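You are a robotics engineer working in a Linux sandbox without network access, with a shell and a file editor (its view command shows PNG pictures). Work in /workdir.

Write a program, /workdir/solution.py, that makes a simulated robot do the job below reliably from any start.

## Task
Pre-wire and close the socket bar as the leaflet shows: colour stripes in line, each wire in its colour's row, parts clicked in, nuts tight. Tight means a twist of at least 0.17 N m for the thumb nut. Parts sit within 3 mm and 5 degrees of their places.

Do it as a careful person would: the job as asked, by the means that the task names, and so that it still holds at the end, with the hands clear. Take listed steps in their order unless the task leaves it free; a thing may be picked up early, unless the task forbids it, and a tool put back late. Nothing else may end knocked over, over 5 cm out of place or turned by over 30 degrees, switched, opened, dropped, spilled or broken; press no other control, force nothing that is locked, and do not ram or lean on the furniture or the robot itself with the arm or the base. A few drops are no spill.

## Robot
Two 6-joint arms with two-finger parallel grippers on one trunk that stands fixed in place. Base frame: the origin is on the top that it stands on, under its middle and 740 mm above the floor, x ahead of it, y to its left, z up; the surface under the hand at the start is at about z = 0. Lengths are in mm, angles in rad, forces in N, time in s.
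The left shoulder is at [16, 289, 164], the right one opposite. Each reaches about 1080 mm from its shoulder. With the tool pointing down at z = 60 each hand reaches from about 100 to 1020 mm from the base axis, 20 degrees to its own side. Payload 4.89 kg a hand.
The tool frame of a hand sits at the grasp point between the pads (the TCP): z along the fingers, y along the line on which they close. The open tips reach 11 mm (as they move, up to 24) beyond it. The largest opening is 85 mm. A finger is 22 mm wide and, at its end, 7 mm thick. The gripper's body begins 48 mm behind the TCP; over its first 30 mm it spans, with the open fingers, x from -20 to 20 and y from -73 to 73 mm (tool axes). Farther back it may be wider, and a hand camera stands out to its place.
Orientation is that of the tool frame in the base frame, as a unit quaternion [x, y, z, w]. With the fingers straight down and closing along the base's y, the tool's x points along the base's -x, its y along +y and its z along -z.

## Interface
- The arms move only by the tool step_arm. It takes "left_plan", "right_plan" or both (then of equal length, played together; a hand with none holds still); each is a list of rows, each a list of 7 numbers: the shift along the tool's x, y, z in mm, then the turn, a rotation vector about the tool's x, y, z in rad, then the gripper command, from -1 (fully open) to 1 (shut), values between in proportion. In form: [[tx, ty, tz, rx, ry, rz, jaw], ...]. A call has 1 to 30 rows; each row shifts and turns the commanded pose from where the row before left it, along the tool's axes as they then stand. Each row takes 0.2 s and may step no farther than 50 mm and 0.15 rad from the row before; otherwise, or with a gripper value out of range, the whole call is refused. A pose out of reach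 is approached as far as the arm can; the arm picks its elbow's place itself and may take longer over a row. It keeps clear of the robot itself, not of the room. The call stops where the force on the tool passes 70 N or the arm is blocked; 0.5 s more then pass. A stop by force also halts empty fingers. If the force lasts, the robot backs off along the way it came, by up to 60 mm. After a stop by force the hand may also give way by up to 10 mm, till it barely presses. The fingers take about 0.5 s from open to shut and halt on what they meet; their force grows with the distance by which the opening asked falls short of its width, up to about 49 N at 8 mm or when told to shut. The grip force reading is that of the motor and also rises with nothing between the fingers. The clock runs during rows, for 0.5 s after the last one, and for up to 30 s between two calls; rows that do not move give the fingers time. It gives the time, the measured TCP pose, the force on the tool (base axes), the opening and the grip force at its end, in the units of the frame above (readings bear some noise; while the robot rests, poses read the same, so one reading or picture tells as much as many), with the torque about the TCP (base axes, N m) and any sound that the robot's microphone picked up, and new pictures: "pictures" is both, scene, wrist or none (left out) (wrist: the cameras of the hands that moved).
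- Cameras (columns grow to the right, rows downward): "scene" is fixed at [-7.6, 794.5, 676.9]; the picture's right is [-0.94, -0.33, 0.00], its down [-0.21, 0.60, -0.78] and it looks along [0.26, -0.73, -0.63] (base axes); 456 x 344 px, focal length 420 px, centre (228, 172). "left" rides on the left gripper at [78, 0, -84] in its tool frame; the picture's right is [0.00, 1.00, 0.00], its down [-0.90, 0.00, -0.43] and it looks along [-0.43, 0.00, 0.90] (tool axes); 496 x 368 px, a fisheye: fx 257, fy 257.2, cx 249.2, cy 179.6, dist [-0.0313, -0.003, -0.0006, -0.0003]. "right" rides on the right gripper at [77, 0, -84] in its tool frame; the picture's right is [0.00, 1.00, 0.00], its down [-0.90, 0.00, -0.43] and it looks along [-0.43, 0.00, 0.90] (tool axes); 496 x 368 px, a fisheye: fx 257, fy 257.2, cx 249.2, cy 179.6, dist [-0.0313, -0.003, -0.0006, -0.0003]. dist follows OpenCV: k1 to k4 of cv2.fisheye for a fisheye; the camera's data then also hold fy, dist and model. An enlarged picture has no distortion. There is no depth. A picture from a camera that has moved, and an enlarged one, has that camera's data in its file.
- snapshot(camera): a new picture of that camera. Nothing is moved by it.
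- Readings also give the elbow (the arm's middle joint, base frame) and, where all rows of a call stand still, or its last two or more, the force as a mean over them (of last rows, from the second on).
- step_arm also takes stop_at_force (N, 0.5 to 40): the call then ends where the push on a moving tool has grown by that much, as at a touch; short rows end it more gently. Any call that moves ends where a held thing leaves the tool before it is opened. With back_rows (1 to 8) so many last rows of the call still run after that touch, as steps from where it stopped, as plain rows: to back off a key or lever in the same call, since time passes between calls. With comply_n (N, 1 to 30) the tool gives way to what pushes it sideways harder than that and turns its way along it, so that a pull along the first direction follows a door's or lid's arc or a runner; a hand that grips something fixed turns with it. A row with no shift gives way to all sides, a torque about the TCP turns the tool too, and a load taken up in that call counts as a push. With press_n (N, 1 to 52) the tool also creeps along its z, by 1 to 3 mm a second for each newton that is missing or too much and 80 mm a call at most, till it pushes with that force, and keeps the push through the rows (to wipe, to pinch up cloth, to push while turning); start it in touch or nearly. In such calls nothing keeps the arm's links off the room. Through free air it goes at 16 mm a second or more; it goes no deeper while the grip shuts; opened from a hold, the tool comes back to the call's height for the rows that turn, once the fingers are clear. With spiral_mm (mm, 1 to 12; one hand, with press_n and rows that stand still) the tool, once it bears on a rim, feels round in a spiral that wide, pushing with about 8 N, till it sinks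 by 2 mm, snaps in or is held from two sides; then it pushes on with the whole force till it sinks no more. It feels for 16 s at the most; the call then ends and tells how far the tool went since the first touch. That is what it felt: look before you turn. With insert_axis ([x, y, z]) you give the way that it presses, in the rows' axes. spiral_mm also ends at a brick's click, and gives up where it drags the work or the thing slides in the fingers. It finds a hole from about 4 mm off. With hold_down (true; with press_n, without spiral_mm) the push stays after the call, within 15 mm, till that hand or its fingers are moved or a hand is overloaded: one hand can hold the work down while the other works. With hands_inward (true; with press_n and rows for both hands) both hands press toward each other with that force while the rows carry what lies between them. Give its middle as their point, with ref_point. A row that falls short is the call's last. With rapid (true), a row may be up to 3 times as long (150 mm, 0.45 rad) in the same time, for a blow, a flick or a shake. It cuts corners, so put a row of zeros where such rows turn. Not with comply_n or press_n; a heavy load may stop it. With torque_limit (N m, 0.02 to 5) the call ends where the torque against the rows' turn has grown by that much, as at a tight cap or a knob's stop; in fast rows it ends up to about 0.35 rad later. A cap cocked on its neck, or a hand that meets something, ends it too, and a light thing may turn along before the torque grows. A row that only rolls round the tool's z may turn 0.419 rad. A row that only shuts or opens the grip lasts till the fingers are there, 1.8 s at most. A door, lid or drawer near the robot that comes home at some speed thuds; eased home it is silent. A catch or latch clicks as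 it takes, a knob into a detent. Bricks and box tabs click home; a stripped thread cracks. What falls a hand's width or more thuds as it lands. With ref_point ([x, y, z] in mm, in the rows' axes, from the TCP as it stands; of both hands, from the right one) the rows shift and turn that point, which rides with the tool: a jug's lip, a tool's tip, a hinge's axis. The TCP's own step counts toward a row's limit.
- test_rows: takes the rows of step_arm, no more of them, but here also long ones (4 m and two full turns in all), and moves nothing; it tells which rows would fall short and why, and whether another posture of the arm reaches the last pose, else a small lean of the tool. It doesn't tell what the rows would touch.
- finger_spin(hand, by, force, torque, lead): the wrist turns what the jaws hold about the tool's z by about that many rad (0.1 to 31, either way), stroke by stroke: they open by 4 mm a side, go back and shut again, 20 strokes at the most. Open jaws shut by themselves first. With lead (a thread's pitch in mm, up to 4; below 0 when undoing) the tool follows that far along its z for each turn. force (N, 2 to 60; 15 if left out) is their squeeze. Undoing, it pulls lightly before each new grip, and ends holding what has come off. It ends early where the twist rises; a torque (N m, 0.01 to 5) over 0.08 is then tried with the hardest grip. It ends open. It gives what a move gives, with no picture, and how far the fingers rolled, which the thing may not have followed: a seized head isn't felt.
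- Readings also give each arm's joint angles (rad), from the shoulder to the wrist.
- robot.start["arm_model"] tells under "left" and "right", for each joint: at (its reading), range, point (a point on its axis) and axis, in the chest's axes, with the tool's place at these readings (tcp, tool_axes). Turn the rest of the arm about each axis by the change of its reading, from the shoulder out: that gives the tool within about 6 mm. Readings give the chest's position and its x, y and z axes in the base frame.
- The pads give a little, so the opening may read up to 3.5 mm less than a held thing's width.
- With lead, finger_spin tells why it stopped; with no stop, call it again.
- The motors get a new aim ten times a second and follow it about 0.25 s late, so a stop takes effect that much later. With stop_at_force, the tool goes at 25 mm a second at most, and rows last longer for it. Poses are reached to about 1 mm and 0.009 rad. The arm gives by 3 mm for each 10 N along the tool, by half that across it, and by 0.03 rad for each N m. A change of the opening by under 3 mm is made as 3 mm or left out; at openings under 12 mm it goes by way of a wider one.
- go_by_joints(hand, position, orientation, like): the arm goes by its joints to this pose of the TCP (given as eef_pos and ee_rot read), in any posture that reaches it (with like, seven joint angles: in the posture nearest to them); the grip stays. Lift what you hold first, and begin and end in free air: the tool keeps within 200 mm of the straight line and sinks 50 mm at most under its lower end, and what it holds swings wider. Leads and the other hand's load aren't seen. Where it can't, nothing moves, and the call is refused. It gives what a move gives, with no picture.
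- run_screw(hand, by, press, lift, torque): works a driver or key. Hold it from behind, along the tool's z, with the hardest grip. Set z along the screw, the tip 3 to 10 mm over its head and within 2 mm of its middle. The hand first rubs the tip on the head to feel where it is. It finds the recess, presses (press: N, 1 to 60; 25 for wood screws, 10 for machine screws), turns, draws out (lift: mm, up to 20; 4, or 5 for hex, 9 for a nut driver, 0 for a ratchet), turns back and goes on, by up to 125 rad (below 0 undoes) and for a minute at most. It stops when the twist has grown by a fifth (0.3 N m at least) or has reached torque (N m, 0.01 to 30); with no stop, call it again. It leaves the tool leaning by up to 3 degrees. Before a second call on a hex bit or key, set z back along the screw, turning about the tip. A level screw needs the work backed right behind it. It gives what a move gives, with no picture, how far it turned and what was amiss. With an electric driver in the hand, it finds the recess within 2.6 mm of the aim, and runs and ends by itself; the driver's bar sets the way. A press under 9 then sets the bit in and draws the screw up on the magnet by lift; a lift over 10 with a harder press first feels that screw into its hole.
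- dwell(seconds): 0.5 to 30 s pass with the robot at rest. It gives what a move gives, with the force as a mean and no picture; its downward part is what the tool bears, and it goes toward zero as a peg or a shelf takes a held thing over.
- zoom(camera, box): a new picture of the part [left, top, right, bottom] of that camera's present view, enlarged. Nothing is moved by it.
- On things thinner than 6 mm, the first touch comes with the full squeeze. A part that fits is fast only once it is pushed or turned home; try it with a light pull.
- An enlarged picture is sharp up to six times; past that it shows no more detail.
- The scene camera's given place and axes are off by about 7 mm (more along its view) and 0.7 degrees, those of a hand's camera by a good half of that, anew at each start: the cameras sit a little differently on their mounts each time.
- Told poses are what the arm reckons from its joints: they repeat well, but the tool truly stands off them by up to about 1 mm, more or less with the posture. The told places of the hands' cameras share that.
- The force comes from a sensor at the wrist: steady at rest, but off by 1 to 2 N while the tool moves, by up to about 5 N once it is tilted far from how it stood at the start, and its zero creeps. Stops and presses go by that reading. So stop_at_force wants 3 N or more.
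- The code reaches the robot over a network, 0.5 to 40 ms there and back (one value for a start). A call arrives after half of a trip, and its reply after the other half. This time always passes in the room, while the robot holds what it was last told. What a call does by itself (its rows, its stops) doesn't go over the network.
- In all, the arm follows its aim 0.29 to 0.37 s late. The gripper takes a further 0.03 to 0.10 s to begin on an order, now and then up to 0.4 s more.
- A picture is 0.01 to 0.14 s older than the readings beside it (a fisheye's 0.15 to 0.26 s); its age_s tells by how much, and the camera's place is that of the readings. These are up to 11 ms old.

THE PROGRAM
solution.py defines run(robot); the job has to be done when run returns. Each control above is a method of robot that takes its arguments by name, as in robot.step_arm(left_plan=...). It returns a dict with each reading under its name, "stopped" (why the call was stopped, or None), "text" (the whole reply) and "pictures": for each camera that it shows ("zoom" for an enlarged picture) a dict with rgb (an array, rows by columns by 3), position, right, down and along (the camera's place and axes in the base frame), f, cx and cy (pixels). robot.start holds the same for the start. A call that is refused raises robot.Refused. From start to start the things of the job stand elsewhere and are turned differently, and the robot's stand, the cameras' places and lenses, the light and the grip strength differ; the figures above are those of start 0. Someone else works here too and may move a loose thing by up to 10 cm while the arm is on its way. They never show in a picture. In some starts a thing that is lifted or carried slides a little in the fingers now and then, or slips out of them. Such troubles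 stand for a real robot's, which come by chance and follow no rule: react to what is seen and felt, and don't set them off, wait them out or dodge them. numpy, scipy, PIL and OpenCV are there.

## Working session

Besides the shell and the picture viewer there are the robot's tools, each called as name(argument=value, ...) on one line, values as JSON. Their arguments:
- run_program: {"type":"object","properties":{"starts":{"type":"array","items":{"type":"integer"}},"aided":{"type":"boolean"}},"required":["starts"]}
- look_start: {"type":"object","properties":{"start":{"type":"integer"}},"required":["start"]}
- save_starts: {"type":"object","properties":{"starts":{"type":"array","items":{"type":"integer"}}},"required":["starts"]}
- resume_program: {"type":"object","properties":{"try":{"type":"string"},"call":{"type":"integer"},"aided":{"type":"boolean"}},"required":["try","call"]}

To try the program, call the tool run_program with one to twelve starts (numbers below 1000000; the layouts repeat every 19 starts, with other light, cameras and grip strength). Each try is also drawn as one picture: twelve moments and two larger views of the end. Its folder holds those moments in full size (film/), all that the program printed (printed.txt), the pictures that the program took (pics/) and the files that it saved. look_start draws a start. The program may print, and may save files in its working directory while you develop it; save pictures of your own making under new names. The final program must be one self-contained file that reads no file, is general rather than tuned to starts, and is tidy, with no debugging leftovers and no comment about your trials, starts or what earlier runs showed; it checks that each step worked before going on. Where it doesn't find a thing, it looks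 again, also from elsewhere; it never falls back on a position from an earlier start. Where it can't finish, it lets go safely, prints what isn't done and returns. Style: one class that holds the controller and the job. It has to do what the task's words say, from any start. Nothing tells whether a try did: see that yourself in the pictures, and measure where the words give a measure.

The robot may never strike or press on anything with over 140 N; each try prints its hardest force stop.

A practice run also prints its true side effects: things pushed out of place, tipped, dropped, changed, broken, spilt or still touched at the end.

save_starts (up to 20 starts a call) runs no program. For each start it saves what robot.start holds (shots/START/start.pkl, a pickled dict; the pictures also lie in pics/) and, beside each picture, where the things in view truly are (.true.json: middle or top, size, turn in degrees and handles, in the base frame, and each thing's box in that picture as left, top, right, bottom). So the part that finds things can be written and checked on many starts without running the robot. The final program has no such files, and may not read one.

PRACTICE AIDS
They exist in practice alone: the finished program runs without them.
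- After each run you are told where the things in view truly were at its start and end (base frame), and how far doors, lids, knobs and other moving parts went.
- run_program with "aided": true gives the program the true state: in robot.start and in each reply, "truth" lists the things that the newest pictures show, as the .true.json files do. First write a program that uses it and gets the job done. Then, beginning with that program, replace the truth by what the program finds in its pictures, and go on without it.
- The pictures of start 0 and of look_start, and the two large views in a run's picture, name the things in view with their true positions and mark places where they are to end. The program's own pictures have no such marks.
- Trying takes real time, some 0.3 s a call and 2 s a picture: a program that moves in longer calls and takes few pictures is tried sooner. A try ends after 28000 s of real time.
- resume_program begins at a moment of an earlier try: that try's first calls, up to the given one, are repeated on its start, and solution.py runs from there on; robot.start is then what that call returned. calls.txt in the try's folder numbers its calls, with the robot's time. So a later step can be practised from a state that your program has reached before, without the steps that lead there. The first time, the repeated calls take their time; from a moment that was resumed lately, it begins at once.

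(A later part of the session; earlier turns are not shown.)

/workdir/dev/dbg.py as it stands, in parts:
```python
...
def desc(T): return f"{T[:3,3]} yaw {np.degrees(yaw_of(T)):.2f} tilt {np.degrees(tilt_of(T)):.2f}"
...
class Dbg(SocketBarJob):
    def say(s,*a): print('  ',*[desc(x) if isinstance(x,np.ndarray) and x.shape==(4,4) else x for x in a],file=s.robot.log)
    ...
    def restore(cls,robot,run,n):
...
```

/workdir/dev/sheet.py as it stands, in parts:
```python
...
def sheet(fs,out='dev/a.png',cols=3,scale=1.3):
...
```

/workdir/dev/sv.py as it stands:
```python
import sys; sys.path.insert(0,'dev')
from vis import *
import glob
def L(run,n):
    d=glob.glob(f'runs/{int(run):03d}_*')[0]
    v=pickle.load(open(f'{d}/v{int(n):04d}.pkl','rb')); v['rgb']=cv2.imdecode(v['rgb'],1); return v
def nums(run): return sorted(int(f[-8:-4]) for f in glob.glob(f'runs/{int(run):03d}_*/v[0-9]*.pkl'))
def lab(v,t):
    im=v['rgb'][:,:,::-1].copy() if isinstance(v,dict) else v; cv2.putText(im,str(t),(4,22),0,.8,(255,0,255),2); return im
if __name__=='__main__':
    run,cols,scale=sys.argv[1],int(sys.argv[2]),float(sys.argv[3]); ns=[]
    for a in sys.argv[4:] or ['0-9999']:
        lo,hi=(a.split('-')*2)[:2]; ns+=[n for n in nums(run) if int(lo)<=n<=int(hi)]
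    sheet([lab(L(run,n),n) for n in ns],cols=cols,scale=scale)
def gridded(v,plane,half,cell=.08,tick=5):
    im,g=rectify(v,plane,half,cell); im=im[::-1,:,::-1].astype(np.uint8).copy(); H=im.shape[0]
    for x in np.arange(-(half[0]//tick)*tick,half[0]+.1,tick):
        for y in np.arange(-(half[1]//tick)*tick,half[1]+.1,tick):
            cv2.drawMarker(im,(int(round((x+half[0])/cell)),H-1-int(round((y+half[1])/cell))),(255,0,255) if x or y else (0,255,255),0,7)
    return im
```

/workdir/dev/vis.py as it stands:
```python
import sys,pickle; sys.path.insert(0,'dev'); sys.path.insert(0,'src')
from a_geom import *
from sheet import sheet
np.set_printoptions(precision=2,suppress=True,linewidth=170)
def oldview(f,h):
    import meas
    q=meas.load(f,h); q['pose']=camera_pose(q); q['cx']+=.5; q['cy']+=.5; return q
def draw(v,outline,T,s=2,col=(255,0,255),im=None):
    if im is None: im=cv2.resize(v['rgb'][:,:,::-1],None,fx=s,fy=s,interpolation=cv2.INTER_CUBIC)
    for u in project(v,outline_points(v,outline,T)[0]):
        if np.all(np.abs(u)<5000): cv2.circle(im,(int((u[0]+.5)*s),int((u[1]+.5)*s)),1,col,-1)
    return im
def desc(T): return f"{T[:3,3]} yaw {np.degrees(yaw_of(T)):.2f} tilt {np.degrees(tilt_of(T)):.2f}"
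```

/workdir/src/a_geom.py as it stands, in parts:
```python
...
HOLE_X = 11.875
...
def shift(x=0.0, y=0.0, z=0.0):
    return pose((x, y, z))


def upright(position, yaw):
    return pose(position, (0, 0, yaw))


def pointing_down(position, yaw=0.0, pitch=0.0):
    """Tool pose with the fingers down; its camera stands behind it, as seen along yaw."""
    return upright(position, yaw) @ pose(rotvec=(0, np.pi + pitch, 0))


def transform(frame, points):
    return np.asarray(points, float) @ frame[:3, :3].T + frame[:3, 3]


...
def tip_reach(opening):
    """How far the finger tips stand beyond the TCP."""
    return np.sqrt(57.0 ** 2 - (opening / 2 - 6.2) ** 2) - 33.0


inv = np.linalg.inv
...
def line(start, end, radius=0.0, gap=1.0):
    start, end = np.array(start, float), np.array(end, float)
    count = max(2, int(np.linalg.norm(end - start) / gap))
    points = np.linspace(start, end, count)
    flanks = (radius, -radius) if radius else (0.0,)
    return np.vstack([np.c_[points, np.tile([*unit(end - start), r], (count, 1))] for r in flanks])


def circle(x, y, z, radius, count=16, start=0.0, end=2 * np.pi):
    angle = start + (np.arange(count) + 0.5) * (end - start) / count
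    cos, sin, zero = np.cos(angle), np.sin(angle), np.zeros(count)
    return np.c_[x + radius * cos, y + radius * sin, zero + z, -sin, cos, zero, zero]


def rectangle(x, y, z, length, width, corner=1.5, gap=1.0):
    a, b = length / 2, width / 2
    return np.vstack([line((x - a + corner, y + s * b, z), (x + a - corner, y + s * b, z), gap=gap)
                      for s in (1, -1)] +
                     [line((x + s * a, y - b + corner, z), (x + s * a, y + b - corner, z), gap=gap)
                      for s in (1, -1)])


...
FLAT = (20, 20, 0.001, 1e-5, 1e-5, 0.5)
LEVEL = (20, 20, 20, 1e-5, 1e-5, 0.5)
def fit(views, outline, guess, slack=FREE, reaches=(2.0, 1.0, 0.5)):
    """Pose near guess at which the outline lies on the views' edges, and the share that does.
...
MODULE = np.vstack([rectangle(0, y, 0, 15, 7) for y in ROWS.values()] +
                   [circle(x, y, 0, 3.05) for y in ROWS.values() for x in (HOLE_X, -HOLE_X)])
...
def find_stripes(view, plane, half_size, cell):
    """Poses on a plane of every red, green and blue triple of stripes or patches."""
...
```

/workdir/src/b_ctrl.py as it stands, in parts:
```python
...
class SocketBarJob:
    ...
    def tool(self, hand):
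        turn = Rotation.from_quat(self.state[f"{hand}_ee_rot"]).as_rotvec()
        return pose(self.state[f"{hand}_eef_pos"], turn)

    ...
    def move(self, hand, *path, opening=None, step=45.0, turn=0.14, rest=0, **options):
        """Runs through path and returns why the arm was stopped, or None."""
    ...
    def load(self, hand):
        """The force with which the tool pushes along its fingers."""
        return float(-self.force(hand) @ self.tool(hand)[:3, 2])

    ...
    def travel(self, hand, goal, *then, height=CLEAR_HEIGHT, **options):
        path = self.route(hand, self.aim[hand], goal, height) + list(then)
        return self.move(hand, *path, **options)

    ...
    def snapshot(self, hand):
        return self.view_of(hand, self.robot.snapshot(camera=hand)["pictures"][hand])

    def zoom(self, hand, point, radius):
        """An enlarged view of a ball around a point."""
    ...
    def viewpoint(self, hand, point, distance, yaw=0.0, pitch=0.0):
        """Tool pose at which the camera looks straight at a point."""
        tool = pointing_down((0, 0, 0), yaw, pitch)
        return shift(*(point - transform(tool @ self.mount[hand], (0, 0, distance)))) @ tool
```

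resume_program(try="017_start0", call=100)

```text
start 0: the program ran to its end; ended at 212 s after 42 calls; force stops 0; side effects: none; picture: runs/018_start0/film.png
truly, at the start (base frame, mm): back cover middle [469.0, 19.0, 28.0], turned -87.0 degrees; switch module middle [216.0, 264.0, 21.0], turned 23.0 degrees; socket module middle [199.0, 77.0, 21.0], turned 88.0 degrees; socket module middle [324.0, 246.0, 21.0], turned -41.0 degrees; socket module middle [206.0, 388.0, 13.0], turned -147.0 degrees; green link wire middle [280.0, -232.0, 24.0], turned -90.0 degrees; green link wire middle [280.0, -286.0, 24.0], turned -90.0 degrees; green link wire middle [280.0, -340.0, 24.0], turned -90.0 degrees; blue link wire middle [325.0, -232.0, 24.0], turned -90.0 degrees; blue link wire middle [325.0, -286.0, 24.0], turned -90.0 degrees; blue link wire middle [325.0, -340.0, 24.0], turned -90.0 degrees; red link wire middle [235.0, -232.0, 24.0], turned -90.0 degrees; red link wire middle [235.0, -286.0, 24.0], turned -90.0 degrees; red link wire middle [235.0, -340.0, 24.0], turned -90.0 degrees; red tail wire middle [233.0, -380.0, 45.0], turned -90.0 degrees; green tail wire middle [278.0, -380.0, 45.0], turned -90.0 degrees
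truly, at the end (base frame, mm): back cover middle [469.0, 19.0, 28.0], turned -87.0 degrees; switch module middle [301.0, 42.0, 22.0], turned -90.0 degrees; socket module middle [301.0, -6.0, 22.0], turned -90.0 degrees; socket module middle [301.0, -54.0, 22.0], turned -90.0 degrees; socket module middle [206.0, 388.0, 13.0], turned -147.0 degrees; green link wire middle [301.0, 18.0, 41.0], turned -89.0 degrees; blue link wire middle [325.0, -232.0, 24.0], turned -90.0 degrees; blue link wire middle [325.0, -286.0, 24.0], turned -90.0 degrees; red link wire middle [235.0, -232.0, 24.0], turned -90.0 degrees; green tail wire middle [301.0, 54.0, 63.0], turned -90.0 degrees; cable bush middle [386.0, 163.0, 15.0], turned 160.0 degrees; thumb nut middle [429.0, -361.0, 16.0], turned 100.0 degrees; socket bar frame middle [301.0, -30.0, 41.0], turned -90.0 degrees; socket bar board middle [345.0, -30.0, 9.0], turned -90.0 degrees
```

```bash
cd /workdir && cat runs/018_start0/log.txt | cut -c1-420; python3 dev/sv.py 18 5 .8
```

```text
#101 178s step_a l [300.7, 53.6, 128.9] y-0.1 t0.3 F[0.6, 0.1, -0.6] o3.6 g43.7  
   [300.59  42.44  35.28] yaw 89.78 tilt 0.00 0.96875
#103 180s step_a l [300.7, 53.7, 107.2] y-0.1 t0.2 F[0.0, 0.0, -0.6] o3.6 g43.2  
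   [-0.11 -0.69  3.42] yaw 0.10 tilt 0.23
#105 181s step_a l [300.6, 53.5, 102.3] y-0.1 t0.2 F[-0.2, 0.1, 0.2] o3.6 g43.3  
   -2 [-0.31 -0.59 -1.48] yaw 0.10 tilt 0.23
#107 183s step_a l [300.4, 53.6, 99.2] y-0.1 t0.2 F[0.5, 0.8, 0.2] o3.6 g43.6  
   -5 [-0.22 -0.39 -4.58] yaw 0.10 tilt 0.23
#108 184s step_a l [300.6, 53.7, 96.5] y-0.1 t0.2 F[0.2, 0.9, 0.8] o3.6 g43.8  
   -8 [-0.11 -0.59 -7.28] yaw 0.10 tilt 0.23
#109 186s step_a l [300.6, 53.9, 94.8] y-0.1 t0.2 F[-0.7, 0.7, 1.6] o3.6 g44.0  
   -10 [ 0.09 -0.58 -8.98] yaw 0.10 tilt 0.23
#110 187s step_a l [300.7, 53.8, 94.7] y-0.1 t0.2 F[-1.1, 1.5, 5.6] o3.6 g43.4  
   -12 [-0.01 -0.68 -9.08] yaw 0.10 tilt 0.23
#111 188s step_a l [300.8, 53.7, 94.6] y-0.1 t0.2 F[-2.3, 1.9, 11.0] o3.6 g43.7  
   -14 [-0.11 -0.79 -9.18] yaw 0.10 tilt 0.23
#112 190s step_a l [300.7, 53.7, 93.5] y-0.1 t0.2 F[-3.2, 3.4, 14.0] o3.6 g44.2   heard: snap
   -16 [  0.02  -0.55 -10.28] yaw 0.10 tilt 0.16
#113 191s step_a l [300.7, 53.7, 93.5] y-0.1 t0.3 F[-3.8, 3.7, 18.6] o3.6 g43.8  
   -18 [  0.02  -0.68 -10.28] yaw 0.10 tilt 0.26
#114 193s step_a l [301.0, 53.6, 93.4] y-0.1 t0.4 F[-4.3, 4.3, 23.6] o3.6 g43.6  
   -20 [ -0.08  -1.12 -10.38] yaw 0.10 tilt 0.36
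#116 194s step_a l [301.0, 53.8, 93.5] y-0.1 t0.5 F[-1.0, 1.4, 2.5] o3.6 g44.0  
#117 195s step_a l [300.9, 53.9, 92.2] y-0.1 t0.5 F[0.1, 0.3, -0.2] o20.0 g0.0  
#118 197s step_a l [300.4, 54.1, 141.9] y-0.1 t0.5 F[0.0, 0.0, -0.3] o20.0 g0.1  
#120 202s step_a l [-58.4, 191.6, 349.9] y-86.0 t0.6 F[1.1, -0.4, -0.3] o20.0 g0.0  
#121 207s step_a r [293.3, -308.4, 348.8] y-5.7 t0.3 F[-0.1, -0.3, 0.3] o60.0 g0.0  
#122 211s step_a r [299.2, 250.0, 147.8] y68.8 t0.6 F[0.2, -0.1, 0.3] o60.0 g0.1  
   0 (0, 0) ["right hand would fall short: row 7 (row 7: the arm would meet the robot's body; short by 13.0 mm and 0.0 rad; no clear posture reaches the last pose from here; it does with the tool turned by [0.052, 0.262, 0.0] rad about the base axes)"]
   0 (0.25, 0) ['every row is in reach']
   0 (-0.25, 0) ["right hand would fall short: row 7 (row 7: the arm would meet the robot's body; short by 19.0 mm and 0.0 rad; no clear posture reaches the last pose from here; it does with the tool turned by [0.105, 0.506, 0.087] rad about the base axes)"]
   0 (0, 0.25) ["right hand would fall short: row 5, 6, 7 (row 5: the arm would meet the robot's body; short by 12.0 mm and 0.052 rad; no clear posture reaches the last pose from here; it does with the tool turned by [0.436, 0.279, 0.0] rad about the base axes)"]
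   0 (0, -0.25) ['every row is in reach']
   1 (0, 0) ['every row is in reach']
   1 (0.25, 0) ["right hand would fall short: row 5, 6, 7 (row 5: the arm would meet the robot's body; short by 13.0 mm and 0.07 rad; no clear posture reaches the last pose from here; it does with the tool turned by [0.227, 0.14, 0.0] rad about the base axes)"]
   1 (-0.25, 0) ['every row is in reach']
   1 (0, 0.25) ["right hand would fall short: row 7 (row 7: the arm would meet the robot's body; short by 18.0 mm and 0.0 rad; no clear posture reaches the last pose from here; it does with the tool turned by [-0.14, 0.227, 0.0] rad about the base axes)"]
   1 (0, -0.25) ['every row is in reach']
   2 (0, 0) ["right hand would fall short: row 7 (row 7: the arm would meet the robot's body; short by 13.0 mm and 0.0 rad; no clear posture reaches the last pose from here; it does with the tool turned by [0.227, 0.14, 0.0] rad about the base axes)"]
   2 (0.25, 0) ["right hand would fall short: row 7 (row 7: the arm would meet the robot's body; short by 19.0 mm and 0.0 rad; no clear posture reaches the last pose from here; it does with the tool turned by [0.419, 0.279, 0.122] rad about the base axes)"]
   2 (-0.25, 0) ['every row is in reach']
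   2 (0, 0.25) ['every row is in reach']
   2 (0, -0.25) ["right hand would fall short: row 5, 6, 7 (row 5: the arm would meet the robot's body; short by 14.0 mm and 0.209 rad; no clear posture reaches the last pose from here; it does with the tool turned by [0.436, 0.279, 0.0] rad about the base axes)"]
   3 (0, 0) ['every row is in reach']
   3 (0.25, 0) ['every row is in reach']
   3 (-0.25, 0) ["right hand would fall short: row 5, 6, 7 (row 5: the arm would meet the robot's body; short by 10.0 mm and 0.122 rad; no clear posture reaches the last pose from here; it does with the tool turned by [0.227, 0.14, 0.0] rad about the base axes)"]
   3 (0, 0.25) ['every row is in reach']
   3 (0, -0.25) ['right hand would fall short: row 6, 7 (row 6: the arm would meet the other arm; short by 21.0 mm and 0.0 rad; no clear posture reaches the last pose from here; it does with the tool turned by [-0.14, 0.227, 0.0] rad about the base axes)']
```

View /workdir/dev/a.png

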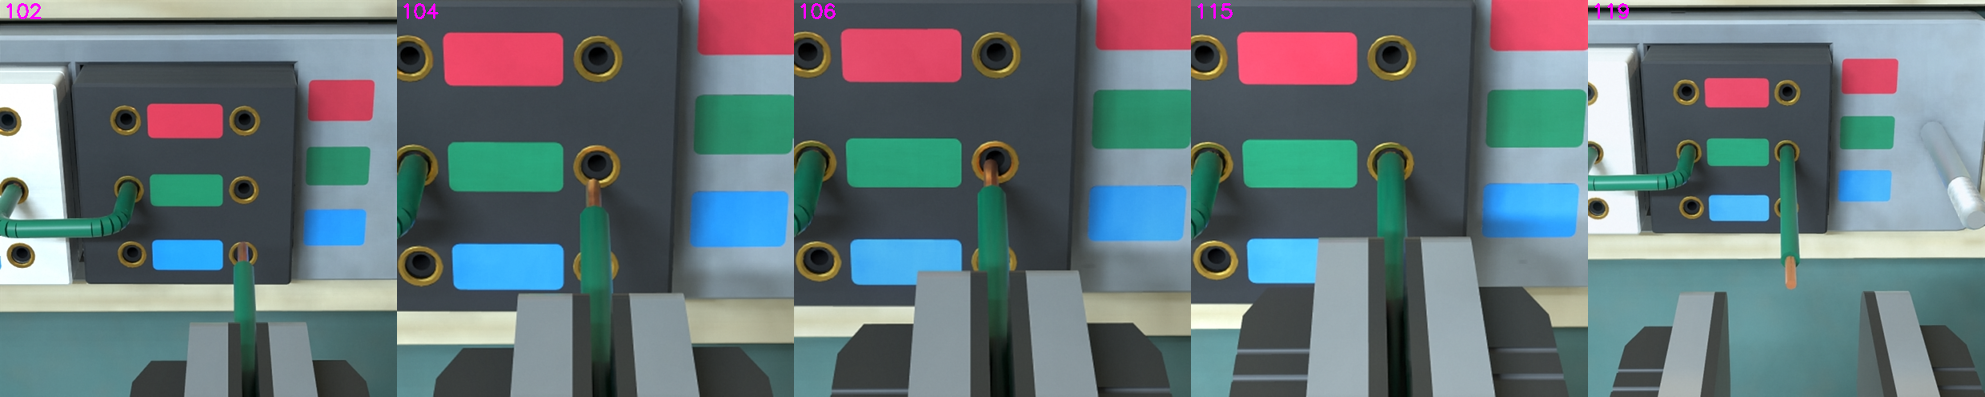

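```bash
cd /workdir
cat > dev/t4.py <<'E'
def run(robot):
  j=Dbg.restore(robot,18,122); h='right'
  try:
    j.move(h,opening=85)
    for c,r,d in (((386,163,21),35,170),((390,-105,23),22,170),((464,120,49),45,190),((474,-85,49),45,190),((301,92,60),25,170),((301,-152,60),25,170)):
        c=np.array(c,float)
        for yaw,p in ((0,.35),(-1.5,0)):
            j.travel(h,j.viewpoint(h,c,d,yaw,p),rest=2,height=170)
            j.zoom(h,c,r)
  except Exception: j.say(traceback.format_exc())
E
./mk t4
```

```text
(no output)
```

resume_program(try="018_start0", call=122)

```text
start 0: the program ran to its end; ended at 262 s after 25 calls; force stops 0; side effects: none; picture: runs/019_start0/film.png
truly, at the start (base frame, mm): back cover middle [469.0, 19.0, 28.0], turned -87.0 degrees; switch module middle [216.0, 264.0, 21.0], turned 23.0 degrees; socket module middle [199.0, 77.0, 21.0], turned 88.0 degrees; socket module middle [324.0, 246.0, 21.0], turned -41.0 degrees; socket module middle [206.0, 388.0, 13.0], turned -147.0 degrees; green link wire middle [280.0, -232.0, 24.0], turned -90.0 degrees; green link wire middle [280.0, -286.0, 24.0], turned -90.0 degrees; green link wire middle [280.0, -340.0, 24.0], turned -90.0 degrees; blue link wire middle [325.0, -232.0, 24.0], turned -90.0 degrees; blue link wire middle [325.0, -286.0, 24.0], turned -90.0 degrees; blue link wire middle [325.0, -340.0, 24.0], turned -90.0 degrees; red link wire middle [235.0, -232.0, 24.0], turned -90.0 degrees; red link wire middle [235.0, -286.0, 24.0], turned -90.0 degrees; red link wire middle [235.0, -340.0, 24.0], turned -90.0 degrees; red tail wire middle [233.0, -380.0, 45.0], turned -90.0 degrees; green tail wire middle [278.0, -380.0, 45.0], turned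 -90.0 degrees
truly, at the end (base frame, mm): back cover middle [469.0, 19.0, 28.0], turned -87.0 degrees; switch module middle [301.0, 42.0, 22.0], turned -90.0 degrees; socket module middle [301.0, -6.0, 22.0], turned -90.0 degrees; socket module middle [301.0, -54.0, 22.0], turned -90.0 degrees; socket module middle [206.0, 388.0, 13.0], turned -147.0 degrees; green link wire middle [301.0, 18.0, 41.0], turned -89.0 degrees; green link wire middle [280.0, -286.0, 24.0], turned -90.0 degrees; green link wire middle [280.0, -340.0, 24.0], turned -90.0 degrees; blue link wire middle [325.0, -232.0, 24.0], turned -90.0 degrees; blue link wire middle [325.0, -286.0, 24.0], turned -90.0 degrees; blue link wire middle [325.0, -340.0, 24.0], turned -90.0 degrees; red link wire middle [235.0, -232.0, 24.0], turned -90.0 degrees; red link wire middle [235.0, -286.0, 24.0], turned -90.0 degrees; red link wire middle [235.0, -340.0, 24.0], turned -90.0 degrees; red tail wire middle [233.0, -380.0, 45.0], turned -90.0 degrees; green tail wire middle [301.0, 54.0, 63.0], turned -90.0 degrees
```

```bash
cd /workdir && cat runs/019_start0/log.txt | cut -c1-220; python3 dev/sv.py 19 4 1
```

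```text
#123 212s step_a r [298.9, 249.8, 147.7] y68.8 t0.5 F[0.1, 0.0, 0.3] o84.8 g0.1  
#124 217s step_a r [414.9, 162.6, 82.1] y0.1 t20.4 F[-0.7, 0.8, 0.0] o84.8 g0.0  
#126 221s step_a r [385.4, 157.5, 88.1] y-85.7 t0.1 F[0.0, 0.3, 0.0] o84.8 g0.1  
#128 225s step_a r [419.6, -105.4, 83.9] y-0.1 t20.4 F[-0.7, 0.7, 0.1] o84.8 g0.0  
#130 229s step_a r [390.4, -111.1, 90.8] y-85.6 t0.2 F[0.2, -0.2, 0.5] o84.8 g0.1  
#132 234s step_a r [491.5, 119.7, 130.2] y0.1 t20.3 F[-1.1, 1.4, 0.5] o84.8 g0.0  
#134 237s step_a r [463.1, 122.8, 134.2] y-85.8 t0.3 F[0.0, -0.2, 0.2] o84.8 g0.1  
#136 241s step_a r [502.0, -85.2, 129.3] y0.2 t20.4 F[-1.3, 0.8, 0.5] o84.8 g0.0  
#138 245s step_a r [474.3, -82.1, 134.3] y-85.5 t0.2 F[-0.1, -0.3, 0.0] o84.8 g0.1  
#140 249s step_a r [330.4, 91.4, 121.6] y0.2 t20.3 F[-0.2, 1.0, 0.9] o84.8 g0.1  
#142 253s step_a r [301.4, 85.9, 127.9] y-85.7 t0.3 F[0.6, 0.0, 0.1] o84.8 g0.0  
#144 257s step_a r [330.7, -152.8, 122.0] y0.4 t20.4 F[-1.4, 0.9, 0.7] o84.8 g0.0  
#146 262s step_a r [301.5, -158.7, 128.6] y-85.5 t0.3 F[0.2, -0.1, 0.3] o84.8 g0.1  
```

View /workdir/dev/a.png

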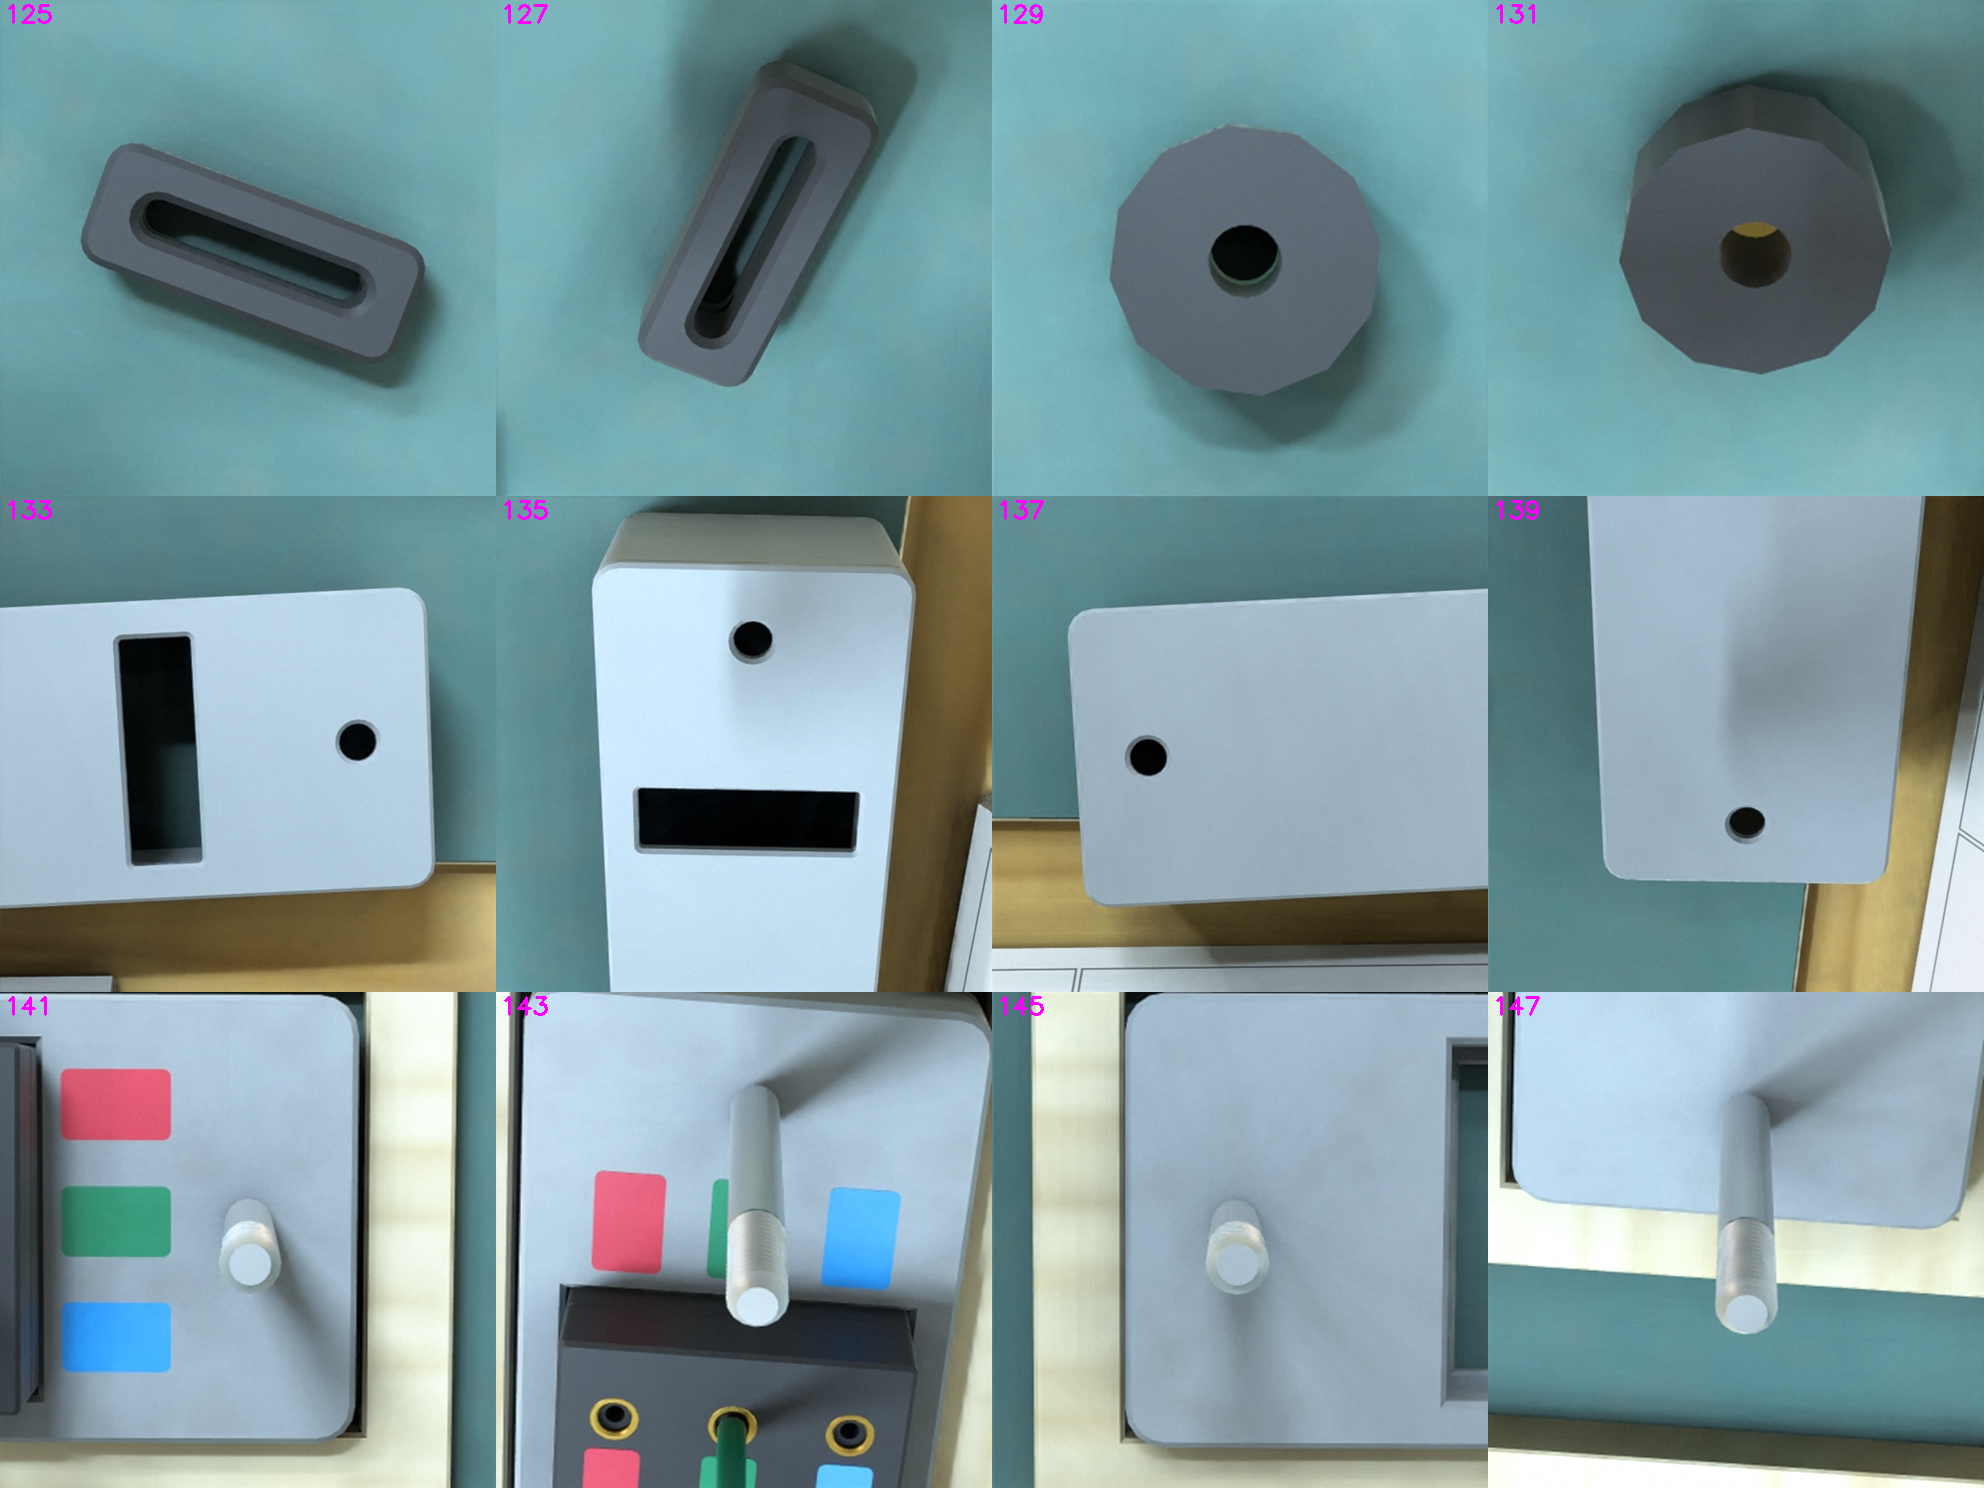

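```bash
cd /workdir && cat > dev/link1.py <<'E'
import sys; sys.path.insert(0,'dev')
from sv import *
V={n:L(19,n) for n in nums(19)}
BUSH=rectangle(0,0,0,17,48,4)
Tb,q=fit([V[125],V[127]],BUSH,upright((386,163,21),np.radians(160)),LEVEL,(3,2,1,.5)); print(desc(Tb),q)
NUT=circle(0,0,0,3.2)
Tn,q=fit([V[129],V[131]],NUT,upright((390,-105,23),0),LEVEL,(2,1,.5)); print(desc(Tn),q)
COV=np.vstack([circle(122,0,-.5,3.5),circle(-122,0,-.5,3.5),rectangle(83.125,0,-.5,13.4,43)])
Tc,q=fit([V[133],V[135],V[137],V[139]],COV,upright((469,19,49),np.radians(93)),LEVEL,(2,1,.5)); print(desc(Tc),q)
for a,b,c in ((141,143,(301,92,71.5)),(145,147,(301,-152,71.5))):
    Ts,q=fit([V[a],V[b]],circle(0,0,0,2),upright(c,0),LEVEL,(1.5,1,.5)); print(desc(Ts),q)
sheet([gridded(V[125],Tb,(15,30),.07),gridded(V[127],Tb,(15,30),.07),gridded(V[129],Tn,(15,15),.05),gridded(V[133],Tc@shift(105,0,0),(35,32),.08)],cols=2,scale=1)
E
python3 dev/link1.py
```

```text
[386.75 163.04  20.05] yaw 160.52 tilt 0.00 0.6836734693877551
[ 390.39 -105.09   23.12] yaw -13.18 tilt 0.00 0.5
[470.17  20.16  48.38] yaw 93.18 tilt 0.00 0.38825757575757575
[301.73  91.91  74.41] yaw 1.49 tilt 0.00 0.875
[ 301.5  -152.47   74.14] yaw -0.01 tilt 0.00 0.96875
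```

View /workdir/dev/a.png

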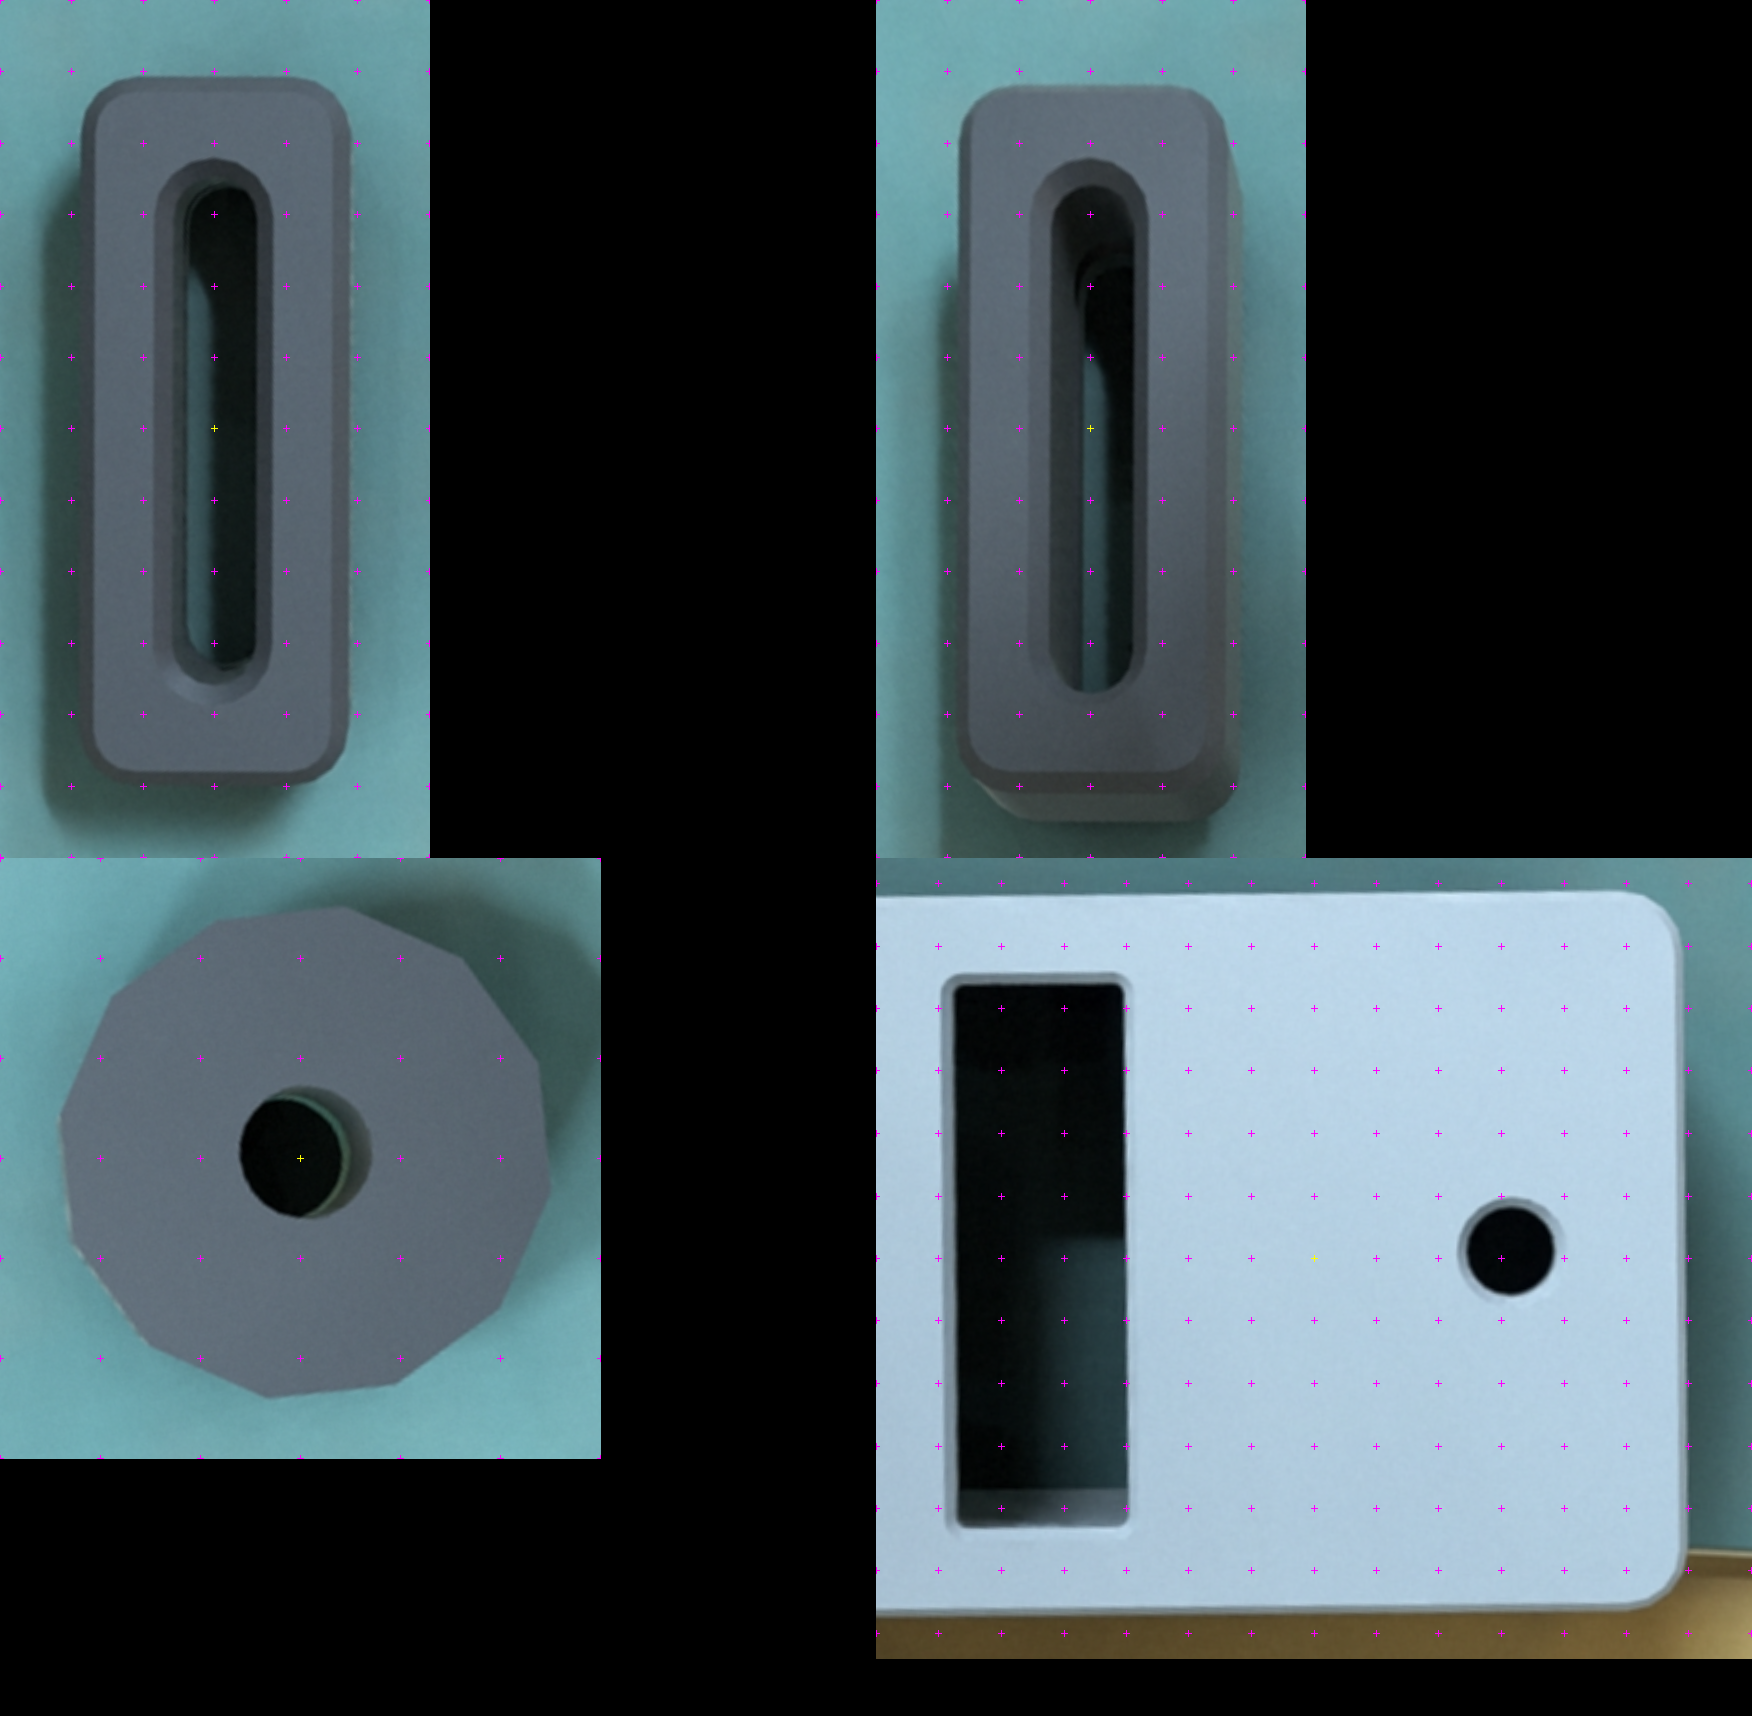

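```bash
cd /workdir && cat > dev/link1.py <<'E'
import sys; sys.path.insert(0,'dev')
from sv import *
for r,n in ((13,5),(13,17),(13,30),(13,42),(13,15),(13,28),(18,102)):
    v=L(r,n); c=transform(v['pose'],(0,0,1))-v['pose'][:3,3]; z=26 if n==42 else 34.5; p=v['pose'][:3,3]+c*(z-v['pose'][2,3])/c[2]
    g=min(find_stripes(v,shift(*p),(30,30),.5),key=lambda T:np.linalg.norm(T[:3,3]-p))
    T,q=fit([v],MODULE,g,LEVEL)
    P=np.array([[(inv(T)@fit([v],circle(0,0,0,3.05,32),T@shift(x,y,0),FLAT,(.5,.3))[0])[:2,3] for y in (15,0,-15)] for x in (HOLE_X,-HOLE_X)])
    sx=np.median(P[0,:,0]-P[1,:,0]); sy=np.mean(P[:,0,1]-P[:,2,1])
    print(n,T[2,3],sx,sy,sx/sy*30)
v=L(15,62); d=49.0-v['pose'][1,3]; print(d,177/.9/v['f']*d)
v=L(17,98); d=49.5-v['pose'][1,3]; print(d,353/v['f']*d)
E
python3 dev/link1.py
```

```text
5 34.247765894770744 23.90878659606784 29.816840377831497 24.055654079810317
17 34.24221103923253 23.964743298491427 29.979844077154667 23.980855174046532
30 33.34816824101204 23.938664010236295 29.96785194270109 23.964344247302733
42 25.37471102818922 23.997399845193172 29.961726811041245 24.028054187133684
15 35.074703793548544 23.854776285050644 29.822975330284294 23.99637462814805
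28 34.2750952555934 23.930639761324194 29.959915160335584 23.962657737769252
102 35.274322065317435 23.800182791743943 29.787453062552572 23.970007850383606
200.2818364558588 24.209441407284714
199.288993213673 74.77573831252825
```

```bash
cd /workdir
sed -i 's/^WINDOWS_X = .*/WINDOWS_X = (72.0, 24.0, -24.0, -72.0)/; s/^HOLE_X = .*/HOLE_X = 12.0/; s/^LINK_HEIGHT = .*/LINK_HEIGHT = 28.7/; s/^STUD_HEIGHT = .*/STUD_HEIGHT = 54.0/' src/a_geom.py
cat > dev/t4.py <<'E'
COV=np.vstack([circle(122,0,-.7,3.5),rectangle(84,0,-.7,13.6,43.5)]+[line((20,y,-1),(128,y,-1),gap=2) for y in (29,-29)])
def run(robot):
  j=Dbg.restore(robot,19,146); h='right'
  try:
    Tc=upright((469.6,19.3,49),np.radians(93.3))
    G=Tc@pointing_down((22,0,tip_reach(58)-24),np.pi)
    j.travel(h,shift(z=45)@G,G,opening=74,rest=2,height=170)
    v=j.zoom(h,transform(Tc,(90,0,0)),60)
    T,q=fit([v],COV,Tc,LEVEL); j.say(T,q)
    j.move(h,opening=0)
    j.move(h,shift(z=110)@G,rest=2)
    g=j.tool(h)@inv(G)@T
    v=j.zoom(h,transform(g,(90,0,0)),60); j.snapshot(h)
    T2,q=fit([v],COV,g); held=inv(v['tool'])@T2; j.say(inv(g)@T2,q)
    bar=upright((301.6,-30.3,20.2),np.radians(89.95))
    goal=bar@shift(z=41)@inv(held)
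    j.travel(h,shift(z=95)@goal,height=170,rest=2)
    for dz in (95,50,30,18,13,10,6,2,0,-3,-6):
        j.move(h,shift(z=dz)@goal,step=8,rest=2); j.say(dz,inv(bar)@j.tool(h)@held,j.state[h+'_moment'])
        if dz in(95,30,18,10,-6):
            g=j.tool(h)@held; v=j.zoom(h,transform(g,(90,0,0)),60); T2,q=fit([v],COV,g); j.say('seen',inv(bar)@T2,q)
    j.move(h,shift(z=j.load(h)/3)@j.aim[h],rest=2)
    j.move(h,opening=74)
    j.move(h,shift(z=100)@j.aim[h],rest=2)
    j.zoom(h,transform(bar,(90,0,50)),50)
    j.snapshot(h)
  except Exception: j.say(traceback.format_exc())
E
./mk t4
```

```text
(no output)
```

resume_program(try="019_start0", call=146)

```text
start 0: the program ran to its end; ended at 291 s after 28 calls; force stops 0; side effects: none; picture: runs/020_start0/film.png
truly, at the start (base frame, mm): back cover middle [469.0, 19.0, 28.0], turned -87.0 degrees; switch module middle [216.0, 264.0, 21.0], turned 23.0 degrees; socket module middle [199.0, 77.0, 21.0], turned 88.0 degrees; socket module middle [324.0, 246.0, 21.0], turned -41.0 degrees; socket module middle [206.0, 388.0, 13.0], turned -147.0 degrees; green link wire middle [280.0, -232.0, 24.0], turned -90.0 degrees; green link wire middle [280.0, -286.0, 24.0], turned -90.0 degrees; green link wire middle [280.0, -340.0, 24.0], turned -90.0 degrees; blue link wire middle [325.0, -232.0, 24.0], turned -90.0 degrees; blue link wire middle [325.0, -286.0, 24.0], turned -90.0 degrees; blue link wire middle [325.0, -340.0, 24.0], turned -90.0 degrees; red link wire middle [235.0, -232.0, 24.0], turned -90.0 degrees; red link wire middle [235.0, -286.0, 24.0], turned -90.0 degrees; red link wire middle [235.0, -340.0, 24.0], turned -90.0 degrees; red tail wire middle [233.0,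 -380.0, 45.0], turned -90.0 degrees; green tail wire middle [278.0, -380.0, 45.0], turned -90.0 degrees
truly, at the end (base frame, mm): back cover middle [301.0, -30.0, 41.0], turned -90.0 degrees; switch module middle [301.0, 42.0, 22.0], turned -90.0 degrees; socket module middle [301.0, -6.0, 22.0], turned -90.0 degrees; socket module middle [301.0, -54.0, 22.0], turned -90.0 degrees; socket module middle [206.0, 388.0, 13.0], turned -147.0 degrees; green link wire middle [301.0, 18.0, 41.0], turned -89.0 degrees; green link wire middle [280.0, -286.0, 24.0], turned -90.0 degrees; blue link wire middle [325.0, -232.0, 24.0], turned -90.0 degrees; blue link wire middle [325.0, -286.0, 24.0], turned -90.0 degrees; red link wire middle [235.0, -232.0, 24.0], turned -90.0 degrees; red link wire middle [235.0, -286.0, 24.0], turned -90.0 degrees; green tail wire middle [301.0, 54.0, 63.0], turned -90.0 degrees; cable bush middle [386.0, 163.0, 15.0], turned 160.0 degrees; thumb nut middle [390.0, -105.0, 16.0], turned -53.0 degrees; thumb nut middle [429.0, -361.0, 16.0], turned 100.0 degrees; socket bar frame middle [301.0, -30.0, 41.0], turned -90.0 degrees
```

```bash
cd /workdir && cat runs/020_start0/log.txt | cut -c1-220; python3 dev/sv.py 20 5 .8
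```

```text
#147 265s step_a r [467.4, 41.0, 42.6] y-86.6 t0.3 F[0.0, -0.5, 0.7] o74.0 g0.1  
   [470.51  18.57  47.97] yaw 93.63 tilt 0.00 0.9866071428571429
#149 267s step_a r [467.4, 41.0, 42.9] y-86.6 t0.5 F[1.1, -0.5, 1.5] o58.0 g49.0  
#150 269s step_a r [468.2, 41.2, 152.5] y-86.6 t0.4 F[-0.2, 0.1, -1.0] o58.0 g48.6  
   [0.28 0.54 0.68] yaw 0.08 tilt 1.06 0.7008928571428571
#153 271s step_a r [301.5, -8.3, 151.3] y-90.2 t0.7 F[0.3, 0.0, -0.2] o58.0 g48.4  
#154 272s step_a r [301.6, -8.3, 151.3] y-90.2 t0.7 F[0.4, 0.2, -0.4] o58.0 g48.4  
   95 [ -0.53  -0.44 135.22] yaw 0.37 tilt 0.34 [-0.01, 0.05, 0.02]
   seen [  0.02  -0.41 136.46] yaw 0.51 tilt 1.44 0.9017857142857143
#156 275s step_a r [301.5, -8.2, 106.4] y-90.2 t0.7 F[0.1, -0.5, -0.3] o58.0 g47.8  
   50 [-0.43 -0.34 90.32] yaw 0.37 tilt 0.34 [0.08, 0.02, 0.02]
#157 276s step_a r [301.6, -7.9, 86.3] y-90.2 t0.7 F[-0.4, -0.5, 0.1] o58.0 g48.6  
   30 [-0.13 -0.44 70.22] yaw 0.37 tilt 0.34 [0.08, -0.03, 0.0]
   seen [-0.22 -0.54 71.33] yaw 0.49 tilt 0.68 0.8973214285714286
#159 278s step_a r [301.5, -8.0, 74.5] y-90.2 t0.7 F[-0.2, -0.5, 0.0] o58.0 g48.3  
   18 [-0.23 -0.34 58.42] yaw 0.37 tilt 0.34 [0.08, -0.04, 0.0]
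   seen [ 0.1  -0.56 59.54] yaw 0.47 tilt 1.14 0.8973214285714286
#161 279s step_a r [301.6, -7.8, 69.2] y-90.2 t0.7 F[0.0, -0.4, -0.9] o58.0 g48.5  
   13 [-0.03 -0.44 53.12] yaw 0.37 tilt 0.34 [0.07, 0.0, 0.01]
#162 280s step_a r [301.6, -7.9, 66.4] y-90.2 t0.7 F[-0.3, 0.1, -0.6] o58.0 g48.5  
   10 [-0.12 -0.43 50.35] yaw 0.37 tilt 0.26 [0.0, -0.05, 0.01]
   seen [ 0.16 -0.64 51.49] yaw 0.44 tilt 0.77 0.9017857142857143
#164 282s step_a r [301.7, -7.9, 62.2] y-90.2 t0.7 F[0.0, 0.4, -0.8] o58.0 g48.3  
   6 [-0.13 -0.54 46.12] yaw 0.37 tilt 0.34 [-0.04, 0.0, 0.01]
#165 283s step_a r [301.4, -7.8, 57.9] y-90.2 t0.7 F[0.3, 0.0, -0.9] o58.0 g47.9  
   2 [-0.03 -0.24 41.82] yaw 0.37 tilt 0.34 [0.02, 0.06, 0.02]
#166 284s step_a r [301.6, -7.7, 56.6] y-90.2 t0.7 F[-0.2, 0.5, -0.5] o58.0 g48.7  
   0 [ 0.07 -0.44 40.52] yaw 0.37 tilt 0.34 [-0.03, 0.0, 0.02]
#167 286s step_a r [301.7, -7.2, 56.3] y-90.2 t0.5 F[-1.4, 0.7, 7.0] o58.0 g48.2  
   -3 [ 0.56 -0.57 40.12] yaw 0.37 tilt 0.79 [-0.47, 0.15, -0.12]
#168 287s step_a r [301.9, -7.1, 56.1] y-90.2 t0.4 F[-3.1, -0.4, 17.0] o58.0 g48.3  
   -6 [ 0.66 -0.78 39.92] yaw 0.37 tilt 0.95 [-0.51, 0.58, -0.17]
   seen [ 0.61 -0.59 41.13] yaw 0.38 tilt 0.32 0.9151785714285714
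#170 288s step_a r [301.1, -8.1, 56.3] y-90.2 t0.8 F[-0.3, -0.4, 0.7] o58.0 g47.7  
#171 289s step_a r [301.1, -8.1, 56.3] y-90.5 t0.8 F[0.2, -0.4, 0.4] o74.0 g0.1  
#172 291s step_a r [301.6, -8.1, 155.8] y-90.5 t0.8 F[-0.1, 0.0, 0.0] o74.0 g0.0  
```

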